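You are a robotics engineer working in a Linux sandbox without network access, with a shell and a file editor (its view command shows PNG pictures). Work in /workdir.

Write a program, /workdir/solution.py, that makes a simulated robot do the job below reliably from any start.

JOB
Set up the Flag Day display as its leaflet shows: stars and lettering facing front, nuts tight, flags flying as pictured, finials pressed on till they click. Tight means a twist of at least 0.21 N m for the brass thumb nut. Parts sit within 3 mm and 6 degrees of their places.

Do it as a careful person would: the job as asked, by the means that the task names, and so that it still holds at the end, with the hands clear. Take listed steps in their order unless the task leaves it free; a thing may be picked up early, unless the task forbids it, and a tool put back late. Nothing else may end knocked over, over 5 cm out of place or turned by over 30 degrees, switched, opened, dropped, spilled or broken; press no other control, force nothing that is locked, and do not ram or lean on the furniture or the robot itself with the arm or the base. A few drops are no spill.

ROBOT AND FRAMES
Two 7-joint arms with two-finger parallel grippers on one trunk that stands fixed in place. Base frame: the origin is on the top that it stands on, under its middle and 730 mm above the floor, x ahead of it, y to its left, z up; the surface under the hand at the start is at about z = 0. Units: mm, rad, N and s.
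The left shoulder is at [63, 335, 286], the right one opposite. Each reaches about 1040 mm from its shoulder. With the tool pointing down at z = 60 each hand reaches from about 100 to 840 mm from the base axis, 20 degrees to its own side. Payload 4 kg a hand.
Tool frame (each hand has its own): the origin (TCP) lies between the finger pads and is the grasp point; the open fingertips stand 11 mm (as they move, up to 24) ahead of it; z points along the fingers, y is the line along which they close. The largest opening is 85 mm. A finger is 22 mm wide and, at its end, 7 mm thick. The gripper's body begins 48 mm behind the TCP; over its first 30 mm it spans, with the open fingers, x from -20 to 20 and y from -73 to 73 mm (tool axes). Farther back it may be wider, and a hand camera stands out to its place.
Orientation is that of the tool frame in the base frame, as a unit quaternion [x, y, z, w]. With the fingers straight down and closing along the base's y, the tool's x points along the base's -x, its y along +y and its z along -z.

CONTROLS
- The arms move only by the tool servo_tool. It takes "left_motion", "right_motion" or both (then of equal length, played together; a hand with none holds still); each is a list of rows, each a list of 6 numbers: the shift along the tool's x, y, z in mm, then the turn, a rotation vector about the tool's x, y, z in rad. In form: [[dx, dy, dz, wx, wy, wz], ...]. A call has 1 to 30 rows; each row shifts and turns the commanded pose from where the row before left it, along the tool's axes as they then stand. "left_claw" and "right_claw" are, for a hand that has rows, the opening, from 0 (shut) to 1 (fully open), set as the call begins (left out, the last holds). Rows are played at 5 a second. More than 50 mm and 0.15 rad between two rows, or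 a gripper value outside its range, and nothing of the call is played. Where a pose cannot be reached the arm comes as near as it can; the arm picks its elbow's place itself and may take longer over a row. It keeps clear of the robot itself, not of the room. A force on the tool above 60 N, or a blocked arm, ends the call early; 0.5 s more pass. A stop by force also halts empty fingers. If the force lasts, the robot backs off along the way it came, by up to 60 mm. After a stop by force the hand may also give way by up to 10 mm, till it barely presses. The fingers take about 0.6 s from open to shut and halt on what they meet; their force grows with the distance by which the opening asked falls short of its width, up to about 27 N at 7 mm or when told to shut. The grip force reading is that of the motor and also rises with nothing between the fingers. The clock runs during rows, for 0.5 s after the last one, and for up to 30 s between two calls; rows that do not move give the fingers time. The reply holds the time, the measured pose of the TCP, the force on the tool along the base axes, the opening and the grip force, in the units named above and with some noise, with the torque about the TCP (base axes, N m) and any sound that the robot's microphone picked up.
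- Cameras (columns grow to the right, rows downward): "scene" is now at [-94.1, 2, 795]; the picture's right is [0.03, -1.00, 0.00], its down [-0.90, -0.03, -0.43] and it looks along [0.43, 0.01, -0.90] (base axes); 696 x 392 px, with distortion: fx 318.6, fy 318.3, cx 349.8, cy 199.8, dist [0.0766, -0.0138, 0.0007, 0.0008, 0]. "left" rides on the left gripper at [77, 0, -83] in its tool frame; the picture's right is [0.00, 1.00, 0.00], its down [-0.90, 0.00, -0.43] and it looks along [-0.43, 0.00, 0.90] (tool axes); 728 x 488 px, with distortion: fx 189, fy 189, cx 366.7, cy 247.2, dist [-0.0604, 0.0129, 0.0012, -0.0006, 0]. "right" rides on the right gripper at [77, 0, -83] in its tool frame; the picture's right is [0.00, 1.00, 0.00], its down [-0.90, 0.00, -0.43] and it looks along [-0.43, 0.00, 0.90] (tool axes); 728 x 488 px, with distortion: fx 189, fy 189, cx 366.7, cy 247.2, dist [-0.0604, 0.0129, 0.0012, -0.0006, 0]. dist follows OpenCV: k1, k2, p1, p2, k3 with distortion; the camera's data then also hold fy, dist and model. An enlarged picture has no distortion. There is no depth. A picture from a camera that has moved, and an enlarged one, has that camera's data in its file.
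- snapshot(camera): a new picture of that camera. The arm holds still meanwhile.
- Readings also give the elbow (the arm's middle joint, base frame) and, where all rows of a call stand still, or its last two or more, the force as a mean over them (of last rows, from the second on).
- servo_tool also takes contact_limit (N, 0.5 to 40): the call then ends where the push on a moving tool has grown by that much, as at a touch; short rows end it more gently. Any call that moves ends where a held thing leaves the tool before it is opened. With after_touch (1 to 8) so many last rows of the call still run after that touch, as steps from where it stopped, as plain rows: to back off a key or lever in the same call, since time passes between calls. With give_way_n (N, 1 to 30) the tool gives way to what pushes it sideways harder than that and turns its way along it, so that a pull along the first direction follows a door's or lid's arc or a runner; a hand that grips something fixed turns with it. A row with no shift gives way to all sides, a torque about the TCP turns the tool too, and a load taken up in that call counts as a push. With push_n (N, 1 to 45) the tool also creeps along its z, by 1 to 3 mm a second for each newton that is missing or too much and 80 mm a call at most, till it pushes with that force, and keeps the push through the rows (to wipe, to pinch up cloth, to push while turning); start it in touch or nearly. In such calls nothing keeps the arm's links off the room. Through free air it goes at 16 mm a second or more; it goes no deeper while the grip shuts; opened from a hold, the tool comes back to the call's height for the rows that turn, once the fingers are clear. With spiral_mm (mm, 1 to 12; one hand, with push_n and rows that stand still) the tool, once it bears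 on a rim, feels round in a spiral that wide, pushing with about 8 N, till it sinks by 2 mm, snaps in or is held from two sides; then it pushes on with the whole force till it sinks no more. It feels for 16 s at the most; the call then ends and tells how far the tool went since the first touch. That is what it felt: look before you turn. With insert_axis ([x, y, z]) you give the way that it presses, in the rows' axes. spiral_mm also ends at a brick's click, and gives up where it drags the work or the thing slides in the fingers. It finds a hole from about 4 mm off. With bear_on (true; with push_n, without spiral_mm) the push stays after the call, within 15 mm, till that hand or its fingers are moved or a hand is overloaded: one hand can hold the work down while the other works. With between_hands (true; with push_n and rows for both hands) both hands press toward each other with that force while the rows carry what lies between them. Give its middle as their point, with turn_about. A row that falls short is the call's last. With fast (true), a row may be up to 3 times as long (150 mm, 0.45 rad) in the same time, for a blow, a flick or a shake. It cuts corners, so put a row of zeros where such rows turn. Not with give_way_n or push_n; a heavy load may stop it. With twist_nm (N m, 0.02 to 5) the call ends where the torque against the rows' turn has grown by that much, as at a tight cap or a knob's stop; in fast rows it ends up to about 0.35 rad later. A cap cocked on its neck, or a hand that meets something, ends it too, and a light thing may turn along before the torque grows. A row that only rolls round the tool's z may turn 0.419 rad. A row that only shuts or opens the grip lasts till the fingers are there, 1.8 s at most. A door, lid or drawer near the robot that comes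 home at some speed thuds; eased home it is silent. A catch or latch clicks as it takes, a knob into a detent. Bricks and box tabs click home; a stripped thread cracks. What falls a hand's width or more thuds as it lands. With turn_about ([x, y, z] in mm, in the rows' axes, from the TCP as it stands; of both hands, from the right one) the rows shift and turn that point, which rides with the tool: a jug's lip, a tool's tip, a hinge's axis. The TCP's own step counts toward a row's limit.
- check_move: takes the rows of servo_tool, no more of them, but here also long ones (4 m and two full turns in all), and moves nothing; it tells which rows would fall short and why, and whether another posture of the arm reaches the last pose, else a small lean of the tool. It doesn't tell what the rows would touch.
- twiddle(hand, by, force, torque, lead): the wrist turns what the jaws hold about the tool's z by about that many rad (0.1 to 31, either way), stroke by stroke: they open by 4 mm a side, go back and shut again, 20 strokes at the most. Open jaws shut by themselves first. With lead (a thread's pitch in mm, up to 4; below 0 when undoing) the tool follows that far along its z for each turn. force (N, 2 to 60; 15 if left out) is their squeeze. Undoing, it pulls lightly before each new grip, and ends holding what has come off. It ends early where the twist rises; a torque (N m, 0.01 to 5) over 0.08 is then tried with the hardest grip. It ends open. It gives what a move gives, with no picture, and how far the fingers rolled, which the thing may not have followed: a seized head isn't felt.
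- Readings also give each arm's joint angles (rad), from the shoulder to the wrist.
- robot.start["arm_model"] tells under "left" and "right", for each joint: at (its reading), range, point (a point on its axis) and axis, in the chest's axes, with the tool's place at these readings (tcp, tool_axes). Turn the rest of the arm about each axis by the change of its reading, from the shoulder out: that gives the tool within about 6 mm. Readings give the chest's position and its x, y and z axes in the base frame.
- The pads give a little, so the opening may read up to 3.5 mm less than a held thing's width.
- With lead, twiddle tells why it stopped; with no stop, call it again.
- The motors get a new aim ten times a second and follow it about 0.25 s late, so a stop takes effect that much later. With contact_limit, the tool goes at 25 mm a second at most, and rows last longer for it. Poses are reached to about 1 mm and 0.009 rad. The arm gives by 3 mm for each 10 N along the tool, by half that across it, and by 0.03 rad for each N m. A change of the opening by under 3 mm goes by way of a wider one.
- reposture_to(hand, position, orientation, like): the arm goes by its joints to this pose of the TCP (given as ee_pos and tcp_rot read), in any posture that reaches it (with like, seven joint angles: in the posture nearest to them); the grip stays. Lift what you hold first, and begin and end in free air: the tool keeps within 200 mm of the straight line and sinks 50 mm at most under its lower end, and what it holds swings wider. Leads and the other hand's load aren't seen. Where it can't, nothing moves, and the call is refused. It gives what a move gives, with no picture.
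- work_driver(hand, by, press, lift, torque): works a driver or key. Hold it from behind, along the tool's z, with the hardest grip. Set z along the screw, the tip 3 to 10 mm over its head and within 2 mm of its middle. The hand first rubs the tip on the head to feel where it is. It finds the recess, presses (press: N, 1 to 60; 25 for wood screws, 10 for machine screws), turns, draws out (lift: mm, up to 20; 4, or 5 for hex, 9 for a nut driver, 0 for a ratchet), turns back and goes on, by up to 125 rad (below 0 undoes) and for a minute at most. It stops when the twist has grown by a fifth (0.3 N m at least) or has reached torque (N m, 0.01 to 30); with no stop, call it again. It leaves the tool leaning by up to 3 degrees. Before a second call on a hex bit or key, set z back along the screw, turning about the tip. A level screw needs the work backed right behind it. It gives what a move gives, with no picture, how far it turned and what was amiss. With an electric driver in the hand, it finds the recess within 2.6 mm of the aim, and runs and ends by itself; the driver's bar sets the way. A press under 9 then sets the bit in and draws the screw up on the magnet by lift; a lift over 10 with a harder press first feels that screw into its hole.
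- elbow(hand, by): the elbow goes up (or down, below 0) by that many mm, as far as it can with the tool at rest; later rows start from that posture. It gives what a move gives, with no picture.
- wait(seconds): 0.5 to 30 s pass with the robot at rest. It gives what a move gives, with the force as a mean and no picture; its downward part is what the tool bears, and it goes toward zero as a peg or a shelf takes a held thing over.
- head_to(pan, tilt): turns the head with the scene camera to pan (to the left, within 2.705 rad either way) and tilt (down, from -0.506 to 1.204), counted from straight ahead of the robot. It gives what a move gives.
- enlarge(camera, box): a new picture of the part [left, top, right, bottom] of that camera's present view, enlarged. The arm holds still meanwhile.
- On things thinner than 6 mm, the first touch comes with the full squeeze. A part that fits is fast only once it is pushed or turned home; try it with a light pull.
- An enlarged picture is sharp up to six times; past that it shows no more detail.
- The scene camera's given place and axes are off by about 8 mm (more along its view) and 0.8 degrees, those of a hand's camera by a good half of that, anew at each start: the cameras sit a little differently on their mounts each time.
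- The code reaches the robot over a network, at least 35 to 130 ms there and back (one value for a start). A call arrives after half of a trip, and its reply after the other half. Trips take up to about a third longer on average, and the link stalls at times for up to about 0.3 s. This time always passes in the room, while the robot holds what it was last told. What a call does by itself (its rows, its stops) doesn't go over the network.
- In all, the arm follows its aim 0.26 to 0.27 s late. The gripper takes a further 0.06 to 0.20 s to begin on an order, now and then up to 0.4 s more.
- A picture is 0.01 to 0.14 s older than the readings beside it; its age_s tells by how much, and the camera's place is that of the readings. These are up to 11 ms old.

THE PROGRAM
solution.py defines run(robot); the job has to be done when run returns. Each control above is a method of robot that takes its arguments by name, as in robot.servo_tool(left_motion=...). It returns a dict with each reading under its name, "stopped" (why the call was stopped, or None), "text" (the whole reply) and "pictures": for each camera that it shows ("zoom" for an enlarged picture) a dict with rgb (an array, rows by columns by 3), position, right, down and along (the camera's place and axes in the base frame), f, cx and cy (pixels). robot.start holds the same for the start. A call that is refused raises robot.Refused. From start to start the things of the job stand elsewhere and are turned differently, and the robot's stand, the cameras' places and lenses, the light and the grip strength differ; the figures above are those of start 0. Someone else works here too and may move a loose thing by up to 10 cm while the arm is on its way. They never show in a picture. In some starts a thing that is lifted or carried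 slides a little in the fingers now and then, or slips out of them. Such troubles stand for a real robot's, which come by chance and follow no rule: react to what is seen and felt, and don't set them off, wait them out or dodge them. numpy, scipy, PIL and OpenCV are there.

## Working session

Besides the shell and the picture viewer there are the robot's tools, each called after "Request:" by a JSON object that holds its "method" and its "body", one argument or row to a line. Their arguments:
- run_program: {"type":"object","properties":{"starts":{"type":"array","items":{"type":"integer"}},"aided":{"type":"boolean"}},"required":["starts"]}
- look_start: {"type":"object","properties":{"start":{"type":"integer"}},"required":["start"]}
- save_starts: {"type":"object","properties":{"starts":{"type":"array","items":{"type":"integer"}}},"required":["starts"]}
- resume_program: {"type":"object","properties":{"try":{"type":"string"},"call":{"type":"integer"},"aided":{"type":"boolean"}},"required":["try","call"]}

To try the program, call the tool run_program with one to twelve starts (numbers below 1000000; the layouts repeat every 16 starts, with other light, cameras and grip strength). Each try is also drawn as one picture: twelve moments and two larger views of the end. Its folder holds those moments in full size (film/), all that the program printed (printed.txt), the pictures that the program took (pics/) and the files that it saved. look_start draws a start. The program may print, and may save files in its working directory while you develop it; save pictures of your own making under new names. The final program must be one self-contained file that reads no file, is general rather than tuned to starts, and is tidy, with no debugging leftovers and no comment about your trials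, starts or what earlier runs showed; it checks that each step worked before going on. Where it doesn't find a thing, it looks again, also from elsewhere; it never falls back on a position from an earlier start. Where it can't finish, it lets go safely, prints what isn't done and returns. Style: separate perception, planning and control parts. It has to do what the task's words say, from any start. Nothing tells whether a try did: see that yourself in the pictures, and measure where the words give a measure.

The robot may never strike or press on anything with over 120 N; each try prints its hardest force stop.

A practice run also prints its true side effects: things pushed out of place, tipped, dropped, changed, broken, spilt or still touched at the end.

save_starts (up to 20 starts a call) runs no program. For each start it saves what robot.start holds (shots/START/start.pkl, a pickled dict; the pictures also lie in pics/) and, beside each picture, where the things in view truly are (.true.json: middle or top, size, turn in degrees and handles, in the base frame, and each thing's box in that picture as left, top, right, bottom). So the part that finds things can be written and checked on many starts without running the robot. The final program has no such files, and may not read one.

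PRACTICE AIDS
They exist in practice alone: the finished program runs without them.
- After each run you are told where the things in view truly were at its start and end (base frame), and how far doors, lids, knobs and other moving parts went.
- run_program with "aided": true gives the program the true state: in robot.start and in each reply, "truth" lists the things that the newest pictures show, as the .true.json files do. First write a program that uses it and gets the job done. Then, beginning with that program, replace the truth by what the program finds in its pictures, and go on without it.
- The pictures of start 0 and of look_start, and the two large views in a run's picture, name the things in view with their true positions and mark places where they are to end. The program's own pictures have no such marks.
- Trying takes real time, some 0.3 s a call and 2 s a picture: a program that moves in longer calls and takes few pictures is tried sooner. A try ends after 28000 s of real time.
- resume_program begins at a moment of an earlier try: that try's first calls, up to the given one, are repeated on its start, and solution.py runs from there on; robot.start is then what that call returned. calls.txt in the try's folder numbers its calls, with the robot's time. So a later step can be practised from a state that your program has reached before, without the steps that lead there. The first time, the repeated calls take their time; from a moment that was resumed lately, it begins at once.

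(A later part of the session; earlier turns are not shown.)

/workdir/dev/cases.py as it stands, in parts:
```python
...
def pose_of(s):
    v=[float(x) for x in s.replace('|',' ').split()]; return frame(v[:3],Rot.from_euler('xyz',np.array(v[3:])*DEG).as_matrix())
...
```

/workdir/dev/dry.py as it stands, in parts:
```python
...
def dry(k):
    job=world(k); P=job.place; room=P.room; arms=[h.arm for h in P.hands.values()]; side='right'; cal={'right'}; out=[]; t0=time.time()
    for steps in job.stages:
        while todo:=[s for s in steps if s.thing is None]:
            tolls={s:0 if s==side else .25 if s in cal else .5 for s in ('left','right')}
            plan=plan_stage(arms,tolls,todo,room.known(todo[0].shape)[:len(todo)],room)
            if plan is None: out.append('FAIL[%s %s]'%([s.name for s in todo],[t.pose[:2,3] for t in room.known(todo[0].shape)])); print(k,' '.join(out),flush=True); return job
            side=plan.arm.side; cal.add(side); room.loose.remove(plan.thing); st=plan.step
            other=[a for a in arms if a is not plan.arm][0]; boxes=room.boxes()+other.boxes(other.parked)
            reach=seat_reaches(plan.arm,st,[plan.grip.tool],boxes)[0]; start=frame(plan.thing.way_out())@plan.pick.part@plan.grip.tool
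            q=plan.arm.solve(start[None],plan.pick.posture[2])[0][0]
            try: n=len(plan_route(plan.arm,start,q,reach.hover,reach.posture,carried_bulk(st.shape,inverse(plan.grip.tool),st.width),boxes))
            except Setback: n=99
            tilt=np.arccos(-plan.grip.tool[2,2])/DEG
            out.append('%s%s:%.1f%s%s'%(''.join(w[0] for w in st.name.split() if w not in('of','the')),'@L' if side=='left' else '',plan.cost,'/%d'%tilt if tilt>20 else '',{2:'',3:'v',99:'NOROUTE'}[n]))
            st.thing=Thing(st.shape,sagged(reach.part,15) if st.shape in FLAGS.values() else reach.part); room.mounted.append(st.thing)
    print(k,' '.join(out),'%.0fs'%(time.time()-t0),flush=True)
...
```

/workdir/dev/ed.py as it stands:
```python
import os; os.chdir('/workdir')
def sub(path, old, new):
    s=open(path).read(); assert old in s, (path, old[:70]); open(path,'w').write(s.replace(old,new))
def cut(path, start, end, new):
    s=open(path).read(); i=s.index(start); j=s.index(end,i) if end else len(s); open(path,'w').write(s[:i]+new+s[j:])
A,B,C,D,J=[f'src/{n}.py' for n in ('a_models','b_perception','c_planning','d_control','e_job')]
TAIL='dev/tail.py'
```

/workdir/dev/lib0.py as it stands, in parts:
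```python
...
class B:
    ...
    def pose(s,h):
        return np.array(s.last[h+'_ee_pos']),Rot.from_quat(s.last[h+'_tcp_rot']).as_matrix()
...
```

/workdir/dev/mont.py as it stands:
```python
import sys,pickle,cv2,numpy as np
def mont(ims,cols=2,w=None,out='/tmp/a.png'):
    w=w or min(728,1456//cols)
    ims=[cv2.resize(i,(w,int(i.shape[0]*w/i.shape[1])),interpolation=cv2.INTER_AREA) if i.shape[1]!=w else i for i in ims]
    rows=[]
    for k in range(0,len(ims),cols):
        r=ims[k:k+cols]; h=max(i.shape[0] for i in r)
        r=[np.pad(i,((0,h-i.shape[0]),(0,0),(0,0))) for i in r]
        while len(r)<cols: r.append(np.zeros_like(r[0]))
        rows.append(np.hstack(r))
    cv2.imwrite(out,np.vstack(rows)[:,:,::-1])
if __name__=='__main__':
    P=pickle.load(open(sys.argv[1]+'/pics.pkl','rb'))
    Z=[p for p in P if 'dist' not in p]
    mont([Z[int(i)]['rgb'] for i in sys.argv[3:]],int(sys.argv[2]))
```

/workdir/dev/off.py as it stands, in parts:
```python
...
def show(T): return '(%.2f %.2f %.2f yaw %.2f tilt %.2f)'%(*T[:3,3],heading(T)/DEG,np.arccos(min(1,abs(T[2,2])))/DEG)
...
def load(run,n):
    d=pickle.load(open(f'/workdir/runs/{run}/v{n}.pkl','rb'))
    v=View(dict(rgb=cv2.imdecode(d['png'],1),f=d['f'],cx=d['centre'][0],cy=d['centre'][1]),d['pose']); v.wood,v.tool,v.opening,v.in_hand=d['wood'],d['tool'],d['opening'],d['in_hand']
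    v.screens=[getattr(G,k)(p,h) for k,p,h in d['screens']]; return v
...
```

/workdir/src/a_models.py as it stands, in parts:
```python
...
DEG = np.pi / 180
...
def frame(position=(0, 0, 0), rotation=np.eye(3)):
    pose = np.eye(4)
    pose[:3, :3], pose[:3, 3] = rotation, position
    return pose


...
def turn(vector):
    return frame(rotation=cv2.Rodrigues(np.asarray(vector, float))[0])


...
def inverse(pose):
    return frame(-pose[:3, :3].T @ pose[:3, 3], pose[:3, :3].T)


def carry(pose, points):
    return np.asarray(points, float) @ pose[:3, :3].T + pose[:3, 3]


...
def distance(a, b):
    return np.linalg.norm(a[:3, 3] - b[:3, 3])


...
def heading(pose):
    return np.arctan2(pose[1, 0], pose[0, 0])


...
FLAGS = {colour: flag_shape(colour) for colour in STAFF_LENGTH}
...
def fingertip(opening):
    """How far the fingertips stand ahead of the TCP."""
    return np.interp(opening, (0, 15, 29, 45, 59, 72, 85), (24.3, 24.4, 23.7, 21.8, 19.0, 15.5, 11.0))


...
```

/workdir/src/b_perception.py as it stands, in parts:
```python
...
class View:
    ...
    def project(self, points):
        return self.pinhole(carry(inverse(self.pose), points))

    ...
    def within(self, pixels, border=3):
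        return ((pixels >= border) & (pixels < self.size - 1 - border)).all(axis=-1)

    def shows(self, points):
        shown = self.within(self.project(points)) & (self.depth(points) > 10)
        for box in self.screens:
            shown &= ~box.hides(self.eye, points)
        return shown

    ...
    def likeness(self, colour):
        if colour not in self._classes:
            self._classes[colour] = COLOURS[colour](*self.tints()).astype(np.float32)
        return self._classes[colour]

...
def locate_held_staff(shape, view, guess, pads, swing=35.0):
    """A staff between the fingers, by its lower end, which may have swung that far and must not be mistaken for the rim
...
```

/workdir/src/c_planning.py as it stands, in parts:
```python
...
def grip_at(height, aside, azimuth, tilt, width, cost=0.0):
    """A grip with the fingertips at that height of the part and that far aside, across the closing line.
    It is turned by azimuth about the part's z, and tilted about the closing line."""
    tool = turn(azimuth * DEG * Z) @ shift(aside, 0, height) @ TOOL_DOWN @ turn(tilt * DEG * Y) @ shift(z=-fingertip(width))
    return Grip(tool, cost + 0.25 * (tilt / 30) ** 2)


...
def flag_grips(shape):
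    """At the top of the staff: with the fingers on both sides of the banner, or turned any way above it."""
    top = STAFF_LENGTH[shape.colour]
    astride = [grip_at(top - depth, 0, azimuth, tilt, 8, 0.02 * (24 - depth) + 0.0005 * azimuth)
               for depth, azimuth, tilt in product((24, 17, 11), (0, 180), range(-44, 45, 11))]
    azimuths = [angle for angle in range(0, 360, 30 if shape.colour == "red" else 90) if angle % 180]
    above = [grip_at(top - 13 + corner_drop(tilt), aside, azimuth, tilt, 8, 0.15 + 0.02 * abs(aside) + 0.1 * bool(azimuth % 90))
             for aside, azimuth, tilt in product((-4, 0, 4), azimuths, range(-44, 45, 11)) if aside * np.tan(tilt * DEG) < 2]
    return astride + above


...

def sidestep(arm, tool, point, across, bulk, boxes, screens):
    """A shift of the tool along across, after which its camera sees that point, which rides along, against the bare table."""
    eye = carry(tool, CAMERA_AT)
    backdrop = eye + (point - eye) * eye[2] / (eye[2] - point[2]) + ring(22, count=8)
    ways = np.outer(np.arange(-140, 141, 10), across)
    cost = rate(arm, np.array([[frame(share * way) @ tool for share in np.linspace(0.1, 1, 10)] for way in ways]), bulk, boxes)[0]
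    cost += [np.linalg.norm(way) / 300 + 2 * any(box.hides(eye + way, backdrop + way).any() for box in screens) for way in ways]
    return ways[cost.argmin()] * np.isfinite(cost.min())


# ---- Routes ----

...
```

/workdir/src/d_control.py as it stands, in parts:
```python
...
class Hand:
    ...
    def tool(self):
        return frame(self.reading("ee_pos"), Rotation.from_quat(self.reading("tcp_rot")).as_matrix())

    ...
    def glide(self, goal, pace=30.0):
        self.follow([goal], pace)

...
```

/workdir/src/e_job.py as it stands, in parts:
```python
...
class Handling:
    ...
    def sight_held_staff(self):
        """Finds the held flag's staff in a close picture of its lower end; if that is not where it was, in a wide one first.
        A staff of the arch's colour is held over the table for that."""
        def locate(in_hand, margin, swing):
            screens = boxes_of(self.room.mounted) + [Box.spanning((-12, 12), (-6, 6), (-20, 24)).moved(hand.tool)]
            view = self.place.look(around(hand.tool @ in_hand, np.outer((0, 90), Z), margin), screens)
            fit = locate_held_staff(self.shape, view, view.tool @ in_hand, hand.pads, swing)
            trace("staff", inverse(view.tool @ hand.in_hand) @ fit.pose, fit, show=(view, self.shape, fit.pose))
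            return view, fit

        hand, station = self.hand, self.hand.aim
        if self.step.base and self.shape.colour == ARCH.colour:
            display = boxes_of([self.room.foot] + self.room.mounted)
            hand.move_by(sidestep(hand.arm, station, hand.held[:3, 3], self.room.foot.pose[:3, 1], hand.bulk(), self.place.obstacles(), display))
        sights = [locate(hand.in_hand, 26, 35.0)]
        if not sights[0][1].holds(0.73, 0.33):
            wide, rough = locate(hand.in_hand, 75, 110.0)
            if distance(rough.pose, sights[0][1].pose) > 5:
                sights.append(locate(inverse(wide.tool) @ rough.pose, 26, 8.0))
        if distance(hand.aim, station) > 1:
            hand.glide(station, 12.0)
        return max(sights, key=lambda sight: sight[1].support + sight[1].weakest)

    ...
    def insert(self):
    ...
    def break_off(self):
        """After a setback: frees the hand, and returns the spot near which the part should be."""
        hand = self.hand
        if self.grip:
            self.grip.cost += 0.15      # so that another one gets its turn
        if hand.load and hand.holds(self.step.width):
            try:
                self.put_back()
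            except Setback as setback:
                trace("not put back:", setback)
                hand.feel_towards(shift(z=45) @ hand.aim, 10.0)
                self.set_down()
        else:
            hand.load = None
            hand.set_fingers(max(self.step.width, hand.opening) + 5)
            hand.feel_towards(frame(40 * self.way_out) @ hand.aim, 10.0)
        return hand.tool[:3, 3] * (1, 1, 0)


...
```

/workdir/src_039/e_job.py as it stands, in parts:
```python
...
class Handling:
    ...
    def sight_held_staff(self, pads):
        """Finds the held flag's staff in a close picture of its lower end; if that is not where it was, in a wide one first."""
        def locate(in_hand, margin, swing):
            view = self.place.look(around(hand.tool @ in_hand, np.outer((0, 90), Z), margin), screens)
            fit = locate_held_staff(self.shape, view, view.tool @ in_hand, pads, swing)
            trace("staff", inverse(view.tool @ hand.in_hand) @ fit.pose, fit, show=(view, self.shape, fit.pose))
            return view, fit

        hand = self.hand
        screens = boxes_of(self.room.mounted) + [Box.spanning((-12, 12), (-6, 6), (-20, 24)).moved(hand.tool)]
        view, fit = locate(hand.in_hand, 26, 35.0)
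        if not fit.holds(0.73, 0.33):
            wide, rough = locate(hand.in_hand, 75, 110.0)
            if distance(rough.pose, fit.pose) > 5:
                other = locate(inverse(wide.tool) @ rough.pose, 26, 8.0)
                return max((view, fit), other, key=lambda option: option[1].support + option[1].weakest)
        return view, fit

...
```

View /tmp/a.png

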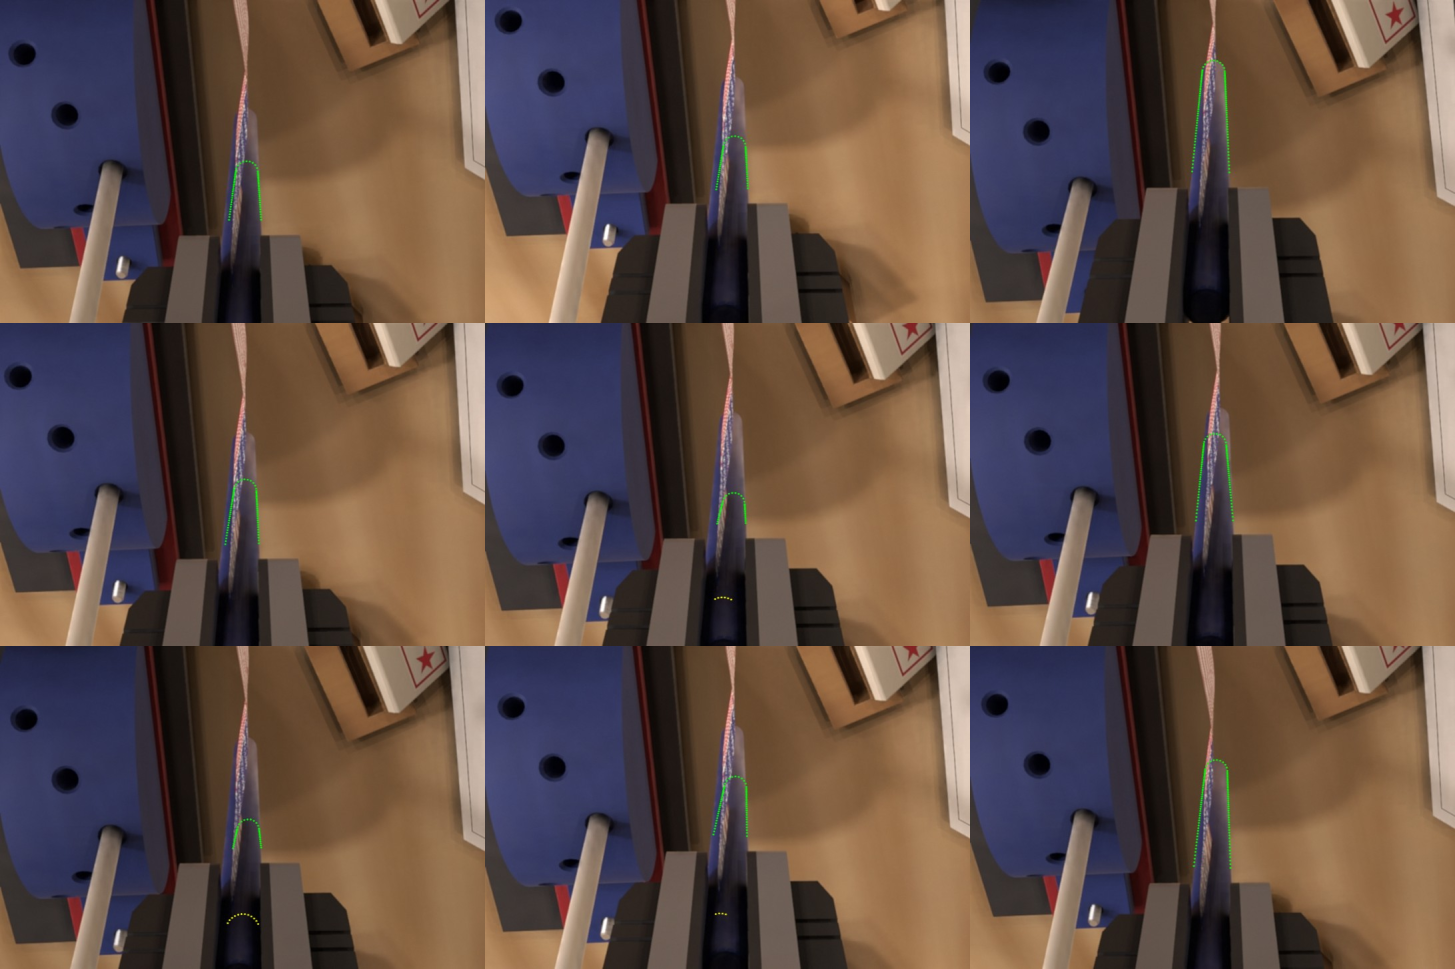

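```bash
cd /workdir/dev; cat cases.py; cat t37.py; ls ../runs/035_start102/v*.pkl | wc -l
```

```text
from off import *
import re,os
from scipy.spatial.transform import Rotation as Rot
def pose_of(s):
    v=[float(x) for x in s.replace('|',' ').split()]; return frame(v[:3],Rot.from_euler('xyz',np.array(v[3:])*DEG).as_matrix())
def cases(prefixes=('030','031')):
    out=[]
    for d in sorted(d for p in prefixes for d in glob.glob(f'/workdir/runs/{p}_*')):
        run=d.split('/')[-1]; foot,stages=leaflet_steps(); steps={s.name:s for st in stages for s in st}; cal={}; n=0; side='right'; step=None; first={}
        for l in open(d+'/log.txt'):
            if m:=re.match(r"(\d+) enlar \{'(\w+)'",l): n=int(m[1]); side=m[2]
            elif m:=re.match(r'\* calibrated <(.*?)>',l): cal[side]=pose_of(m[1])
            elif m:=re.match(r'\* plan (.*) (left|right) [\d.]+ <(.*?)>',l): step=steps[m[1].replace('standing ','')]; grip=pose_of(m[3]); first={}
            elif m:=re.match(r'\* (in hand|base|pick|inspect|flag) ',l):
                if step is None: continue
                k=first[m[1]]=first.get(m[1],-1)+1
                foot.thing=Thing(FOOT,cal[side])
                for s in steps.values():
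                    g=s.goal(); s.thing=Thing(s.shape,sagged(g,15) if s.shape in FLAGS.values() else g)
                pm=re.search(r'<(.*?)>',l)
                out.append(types.SimpleNamespace(run=run,n=n,kind=m[1],k=k,step=step,side=side,base=step.base.thing.pose,goal=step.thing.pose,line=l,pose=pm and pose_of(pm[1]),grip=grip,
                    sup=float(re.search(r'sup ([\d.]+)',l)[1]),name='%s:%d %s'%(run[1:].replace('_start','/'),n,step.name.replace('finial of the','F'))))
    return out
if __name__=='__main__':
    from collections import Counter
    print(Counter((c.kind,c.step.shape.name,c.k==0) for c in cases()))
from cases import *
C=[c for c in cases() if c.kind=='in hand' and c.k==0 and any(a in c.step.shape.name for a in sys.argv[1:])]
def loc(c,v,guess): return locate_held(c.step.shape,v,guess,carry(v.tool,(fingertip(c.step.width)-8)*Z),2.0)
for c in sorted(C,key=lambda c:c.step.shape.name):
    v=load(c.run,c.n); sh=c.step.shape; g=v.tool@v.in_hand; f=loc(c,v,g); pads=frame(carry(v.tool,(fingertip(c.step.width)-8)*Z),v.tool[:3,:3])
    out=''
    for dz,pv in (((0,.03),(0,-.08),(0,.08),(0,-.15)) if 'flag' in sh.name else ((4,0),(8,0),(3,-.15))):
        q=pads@turn(pv*Y)@inverse(pads)@f.pose@shift(z=dz); h=loc(c,v,q); out+=' %.1f(%.2f)'%(distance(h.pose,f.pose),h.support)
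    print('%-24s %.2f/%.2f n%3d'%(c.name[:24],f.support,f.weakest,f.count),(inverse(g)@f.pose)[:3,3].round(1),out)
111
```

```bash
cd /workdir/dev; cat > staffset.py <<'E'
from off import *
import re,os
def collect():
    out=[]
    for d in sorted(d for p in ('034','035','036','037','038','039','040','041','042','043','044') for d in glob.glob(f'/workdir/runs/{p}_*')):
        run=d.split('/')[-1]; cur=None; n=0
        for l in open(d+'/log.txt'):
            if m:=re.match(r"(\d+) enlar",l): n=int(m[1])
            elif m:=re.match(r'\* plan (.*) (left|right) [\d.]+ <(.*?)>',l):
                cur=dict(run=run,name=m[1],views=[],base=None,home=None,grip=m[3]) if 'flag' in m[1] and 'finial' not in m[1] else None
            elif cur and re.match(r'\* (staff|in hand) ',l):
                if n not in cur['views']: cur['views'].append(n)
            elif cur and l.startswith('* base'): cur['base']=n
            elif cur and (m:=re.match(r'\* home <\S+ \S+ (\S+)',l)): cur['home']=float(m[1])
            elif cur and l.startswith('* flag'):
                cur['ok']=cur['home'] is not None and abs(cur['home'])<1.5; out.append(cur); cur=None
    return out
def colour(c): return [k for k in FLAGS if k in c['name']][0]
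def items():
    out=[]
    for c in collect():
        if not c['views'] or not os.path.exists(f"/workdir/runs/{c['run']}/v{c['base']}.pkl"): continue
        if c['ok']: truth=load(c['run'],c['base']).in_hand; views=c['views'][-1:]
        elif c['run'] in ('040_start0','039_start115'): truth=load(c['run'],c['views'][0]).in_hand; views=c['views']
        else: continue
        for n in views: out.append((c,n,truth))
    return out
if __name__=='__main__':
    from collections import Counter
    I=items(); print(len(I)); print(Counter((colour(c),round(heading(t)/DEG/45)*45%360) for c,n,t in I if c['ok']))
E
python3 staffset.py
```

```text
167
Counter({('white', 180): 29, ('blue', 180): 21, ('blue', 270): 17, ('blue', 90): 14, ('red', 90): 13, ('blue', 0): 12, ('red', 45): 9, ('red', 135): 9, ('red', 270): 8, ('white', 0): 3, ('red', 315): 2})
```

```bash
cd /workdir/dev; cat > t61.py <<'E'
from staffset import *
from multiprocessing import Pool
exec(open('/tmp/var.py').read(),G.__dict__) if os.path.exists('/tmp/var.py') else None
def one(a):
    c,n,truth=a; v=load(c['run'],n); sh=FLAGS[colour(c)]; T=v.tool@truth; pads=carry(v.tool,(fingertip(8)-8)*Z); P=frame(pads,v.tool[:3,:3]); errs=[]
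    if not v.within(v.project(T[None,:3,3]),10)[0]: return None
    for mm in (0,-9,9,-20,20):
        g=P@turn(mm/160*Y)@inverse(P)@T
        if not v.shows(g[None,:3,3])[0] and mm: errs.append((0,0,0)); continue
        f=G.locate_held_staff(sh,v,g,pads); errs.append((distance(f.pose,T),f.support,f.weakest))
    return errs
if __name__=='__main__':
    I=items()
    if len(sys.argv)>1: I=[i for i in I if round(heading(i[2])/DEG/45)*45%360 in eval(sys.argv[1])]
    with Pool(2) as p: R=p.map(one,I)
    bad=np.zeros(5,int)
    for (c,n,t),e in zip(I,R):
        if e is None: continue
        e=np.array(e); bad+=e[:,0]>1.5
        if e[:,0].max()>1.5: print(c['run'],n,c['name'],round(heading(t)/DEG),e[:,0].round(1),e[:,1].round(2))
    print('bad',bad,'of',len(I))
E
rm -f /tmp/var.py; time timeout 550 python3 t61.py
```

```text
035_start102 288 left blue flag 0 [ 0.1  0.1  4.1 37.7  4.1] [0.95 0.96 0.86 0.62 0.86]
035_start103 349 left blue flag 0 [ 0.  11.6  0.  18.6  0. ] [0.98 0.94 0.98 0.94 0.98]
035_start107 353 right red flag 62 [0.1 1.3 0.  0.  1.9] [0.79 0.88 0.   0.   0.81]
035_start110 321 right red flag 35 [0.5 0.  3.8 0.  1.2] [0.55 0.   0.   0.   0.92]
035_start112 449 left blue flag 0 [0.  0.1 7.  0.1 8.6] [0.97 0.97 0.88 0.97 0.87]
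039_start115 263 left blue flag 0 [16.9 17.  17.5 16.9 15.6] [0.68 0.68 0.82 0.71 0.79]
039_start115 264 left blue flag 0 [15.5 16.2 15.5 16.4 15.1] [0.92 0.94 0.92 0.78 0.95]
039_start115 265 left blue flag 0 [16.6 16.4 16.5 16.7 16.6] [0.71 0.67 0.71 0.69 0.68]
039_start115 267 left blue flag 0 [17.2 17.9 17.6 19.2 16.3] [0.67 0.74 0.75 0.73 0.64]
039_start115 273 left blue flag 0 [17.4 16.1 16.7 19.3 16.2] [0.65 0.93 0.9  0.7  0.91]
039_start115 285 left blue flag 0 [17.1 16.3 17.1 19.4  0.6] [0.7  0.66 0.7  0.7  0.98]
039_start115 304 left blue flag 0 [30.9 30.2 26.  18.3  0.4] [0.78 0.72 0.7  0.74 0.97]
039_start115 305 left blue flag 0 [31.3 18.  21.3 15.3  9.1] [0.74 0.94 0.94 0.89 0.96]
039_start115 311 left blue flag 0 [30.1 21.4 23.4 20.5  0.5] [0.82 0.73 0.7  0.82 0.93]
039_start115 323 left blue flag 0 [30.7 21.3 26.8 17.8  0.5] [0.73 0.65 0.69 0.72 0.96]
039_start115 324 left blue flag 0 [20.  20.  21.9 18.8  9.9] [0.88 0.88 0.87 0.91 0.95]
039_start115 325 left blue flag 0 [30.5 22.1 26.7 18.3  0.6] [0.76 0.79 0.65 0.71 0.97]
039_start115 354 left blue flag 0 [32.2 22.3 25.  21.4 22.4] [0.66 0.68 0.76 0.68 0.44]
039_start115 358 left blue flag 0 [30.1 25.9 24.1 20.3 25.7] [0.71 0.71 0.7  0.7  0.38]
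039_start115 360 left blue flag 0 [25.5 25.2 25.2 20.4 24.5] [0.68 0.62 0.68 0.69 0.42]
039_start115 366 left blue flag 0 [28.4 21.6 28.4 21.7 24.8] [0.68 0.67 0.66 0.71 0.4 ]
039_start115 378 left blue flag 0 [25.8 26.5 25.7 21.9 23. ] [0.68 0.75 0.7  0.65 0.39]
039_start123 324 right red flag 62 [0.1 0.8 0.  0.  8.8] [0.84 0.8  0.   0.   0.42]
040_start0 463 white flag 0 [ 0.  14.8  0.  18.4  0. ] [0.98 0.75 0.98 0.79 0.99]
040_start0 542 left blue flag 0 [19.5 12.1 18.4 19.5 15.4] [0.79 0.66 0.71 0.72 0.57]
040_start0 543 left blue flag 0 [23.1 13.7 24.  13.8 14.1] [0.81 0.95 0.81 0.95 0.95]
040_start0 544 left blue flag 0 [15.7 12.1 19.4 19.4 14.7] [0.7  0.68 0.74 0.7  0.72]
040_start0 550 left blue flag 0 [ 0.4 14.9 14.4 18.1 14.9] [0.97 0.6  0.95 0.66 0.67]
040_start0 556 left blue flag 0 [18.  12.1 19.4 19.3 17.2] [0.66 0.64 0.67 0.69 0.71]
040_start0 557 left blue flag 0 [21.5 11.3 24.  21.1 12.5] [0.83 1.   0.77 0.83 0.95]
040_start0 558 left blue flag 0 [17.1 17.3 19.9 19.7 15.9] [0.72 0.68 0.7  0.67 0.67]
040_start0 562 left blue flag 0 [15.9 13.8 15.9 19.  15.9] [0.64 0.68 0.62 0.67 0.64]
040_start0 563 left blue flag 0 [19.6 14.4 18.1 18.1 13.9] [0.52 0.95 0.97 0.94 0.92]
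040_start0 564 left blue flag 0 [16.3 12.3 16.3 19.2 15.9] [0.58 0.6  0.59 0.65 0.62]
040_start0 572 left blue flag 0 [16.2 13.3 16.  19.5 14.8] [0.66 0.72 0.63 0.74 0.67]
040_start0 573 left blue flag 0 [16.5 10.6 16.4 16.5 15.2] [0.94 0.98 0.94 0.94 0.92]
040_start0 574 left blue flag 0 [30.5 16.1 26.1 17.4 15.9] [0.76 0.68 0.71 0.71 0.68]
040_start1 612 white flag 0 [0.  4.5 0.  4.8 0. ] [0.98 0.91 0.98 0.91 0.98]
040_start6 575 left blue flag 0 [ 0.3 11.1  0.1 30.1 28.7] [0.94 0.94 0.94 0.79 0.43]
040_start8 544 left blue flag 0 [ 0.  42.6  0.  44.4  0. ] [0.92 0.77 0.92 0.71 0.92]
bad [29 35 33 36 30] of 167
real	0m53.442s
user	1m37.318s
sys	0m3.631s
```

```bash
cd /workdir/dev; cat > /tmp/e.py <<'E'
import sys; sys.path.insert(0,'/workdir/dev')
from ed import *
sub(C,'''"""At the top of the staff: with the fingers on both sides of the banner, or turned any way above it."""''','''"""At the top of the staff: with the fingers on both sides of the banner, or turned above it.
    The banner never points at the camera, from which it would hide the staff's lower end."""''')
sub(C,'''    astride = [grip_at(top - depth, 0, azimuth, tilt, 8, 0.02 * (24 - depth) + 0.0005 * azimuth)
               for depth, azimuth, tilt in product((24, 17, 11), (0, 180), range(-44, 45, 11))]
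    azimuths = [angle for angle in range(0, 360, 30 if shape.colour == "red" else 90) if angle % 180]''','''    astride = [grip_at(top - depth, 0, 0, tilt, 8, 0.02 * (24 - depth)) for depth, tilt in product((24, 17, 11), range(-44, 45, 11))]
    azimuths = [angle for angle in range(0, 360, 30) if angle % 180]''')
cut(C,'def sidestep(','# ---- Routes ----','')
sub(J,'''        """Finds the held flag's staff in a close picture of its lower end; if that is not where it was, in a wide one first.
        A staff of the arch's colour is held over the table for that."""''','''        """Finds the held flag's staff in a close picture of its lower end; if that is not where it was, in a wide one first."""''')
cut(J,'        hand, station = self.hand, self.hand.aim','        sights = [locate(hand.in_hand, 26','        hand = self.hand\n')
sub(J,'''        if distance(hand.aim, station) > 1:
            hand.glide(station, 12.0)
''','')
E
python3 /tmp/e.py; sed -i "s/out.append('%s%s:%.1f%s%s'%(/az=round(heading(inverse(plan.grip.tool))\/DEG) if st.shape in FLAGS.values() else None\n            out.append(('' if az is None else '[%d]'%az)+'%s%s:%.1f%s%s'%(/" dry.py; (python3 dry.py 0 1 2 3 4 5 6 7 > /tmp/a.txt 2>&1 &); python3 dry.py 8 9 10 11 12 13 14 15 > /tmp/b.txt 2>&1; sleep 20; cat /tmp/a.txt /tmp/b.txt | sed -E 's/ p:.*(\[[-0-9]+\]wf)/ \1/; s/ p@L.*(\[[-0-9]+\]wf)/ \1/; s/ f[lrw].*//'
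```

```text
0 [180]wf:0.1 [-60]rbf:0.6 [90]lbf:0.2 [-90]rrf:0.9 [116]lrf:0.7/33v
1 [180]wf:0.1 [62]rbf:0.5/21 [180]lbf:0.1v [-60]rrf:0.6 [118]lrf:0.5/21
2 [180]wf:0.1 [-120]rbf:0.5 [180]lbf:0.1v [30]rrf:1.1 [118]lrf:0.5/21
3 [180]wf:0.0 [-90]rbf:0.5 [180]lbf:0.2 [32]rrf@L:1.1/21 [90]lrf@L:0.8
4 [180]wf:0.1 [-120]rbf:0.5 [180]lbf:0.1 [118]lrf:0.4/21 [-90]rrf@L:0.7
5 [180]wf:0.1 [-120]rbf:0.5 [180]lbf:0.2 [-90]rrf:1.0 [118]lrf:0.6/21v
6 [180]wf:0.1 [90]lbf:0.2 [-90]rbf@L:0.5 [32]rrf@L:0.6/21 [148]lrf:1.8/21
7 [180]wf:0.1 [-90]rbf:0.3 [180]lbf:0.1 [-90]rrf:0.4 [90]lrf:0.3v
8 [180]wf:0.1 [-120]rbf:0.6 [180]lbf:0.2 [-60]rrf:1.0 [116]lrf:0.6/33
9 [180]wf:0.1 [-120]rbf:0.5 [180]lbf:0.2v [-120]rrf:0.9 [116]lrf:0.6/33
10 [180]wf:0.1 [-120]rbf:0.5 [180]lbf:0.2 [-60]rrf:0.8 [116]lrf:0.6/33v
11 [180]wf:0.1 [-90]rbf:0.4 [180]lbf:0.1 [90]lrf:0.5/33v [32]rrf@L:1.2/21
12 [180]wf:0.1 [-120]rbf:0.5 [180]lbf:0.1v [-90]rrf:0.5 [116]lrf:0.6/33
13 [180]wf:0.1 [-60]rbf:0.5 [180]lbf:0.1 [-60]rrf:0.9 [90]lrf:0.3v
14 [180]wf:0.1 [-120]rbf:0.6 [180]lbf:0.2 [-90]rrf:1.1v [118]lrf:0.5/21
15 [90]wf@L:0.3 [-90]rbf@L:0.3 [-90]lbf@L:0.2 [35]rrf@L:0.8/32 [90]lrf@L:0.9v
```

```bash
cd /workdir/dev; sed -i 's/    azimuths = \[angle for angle in range(0, 360, 30) if angle % 180\]/    azimuths = [angle for angle in range(0, 360, 30 if shape.colour == "red" else 90) if angle % 180]/' ../src/c_planning.py
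(python3 dry.py 0 1 2 3 4 5 6 7 8 9 10 11 12 13 14 15 > /tmp/a.txt 2>&1 &)
cat > exset.py <<'E'
from off import *
import re,os
from cases import pose_of
def examined(prefixes,kind):
    out=[]
    for d in sorted(d for p in prefixes for d in glob.glob(f'/workdir/runs/{p}_*')):
        run=d.split('/')[-1]; ns=[]; ck=None; seen=None
        for l in open(d+'/log.txt'):
            if m:=re.match(r"(\d+) enlar",l): ns.append(int(m[1]))
            elif m:=re.match(r'# checkpoint (\d+)',l): ck=int(m[1])
            elif m:=re.match(r'\* seen \w+ <(.*?)>',l): seen=pose_of(m[1])
            elif m:=re.match(r'\* examined (\w+) <(.*?)> fit\[sup ([\d.]+)',l):
                if m[1]==kind: out.append(types.SimpleNamespace(run=run,ns=ns[-2:],ck=ck,pose=pose_of(m[2]),sup=float(m[3]),seen=seen,over=ns[-3]))
    return out
if __name__=='__main__':
    ims=[]; done={}
    for e in examined(['040'],'plaque'):
        if abs(e.pose[1,3]+30)<130 and e.pose[0,3]>320 and e.run not in done and e.run[9:] in ('0','3','4','10','11','8'):
            done[e.run]=1; print(e.run,e.ns,show(e.pose))
            for n in e.ns:
                v=load(e.run,n); ims+=[v.rgb,np.repeat((v.likeness('white')*255).astype(np.uint8)[...,None],3,2)]
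    mont(ims,4)
E
python3 exset.py
```

```text
040_start0 [308, 311] (492.58 -30.61 15.28 yaw 88.00 tilt 84.40)
040_start10 [432, 435] (451.31 -29.44 26.69 yaw -86.48 tilt 58.23)
040_start11 [1263, 1266] (397.02 -23.56 3.00 yaw 85.71 tilt 90.00)
040_start3 [332, 335] (332.32 89.54 9.12 yaw 90.80 tilt 6.06)
040_start4 [346, 348] (472.91 -20.49 5.00 yaw 92.32 tilt 0.00)
040_start8 [407, 409] (456.84 -29.77 5.00 yaw 113.27 tilt 0.00)
```

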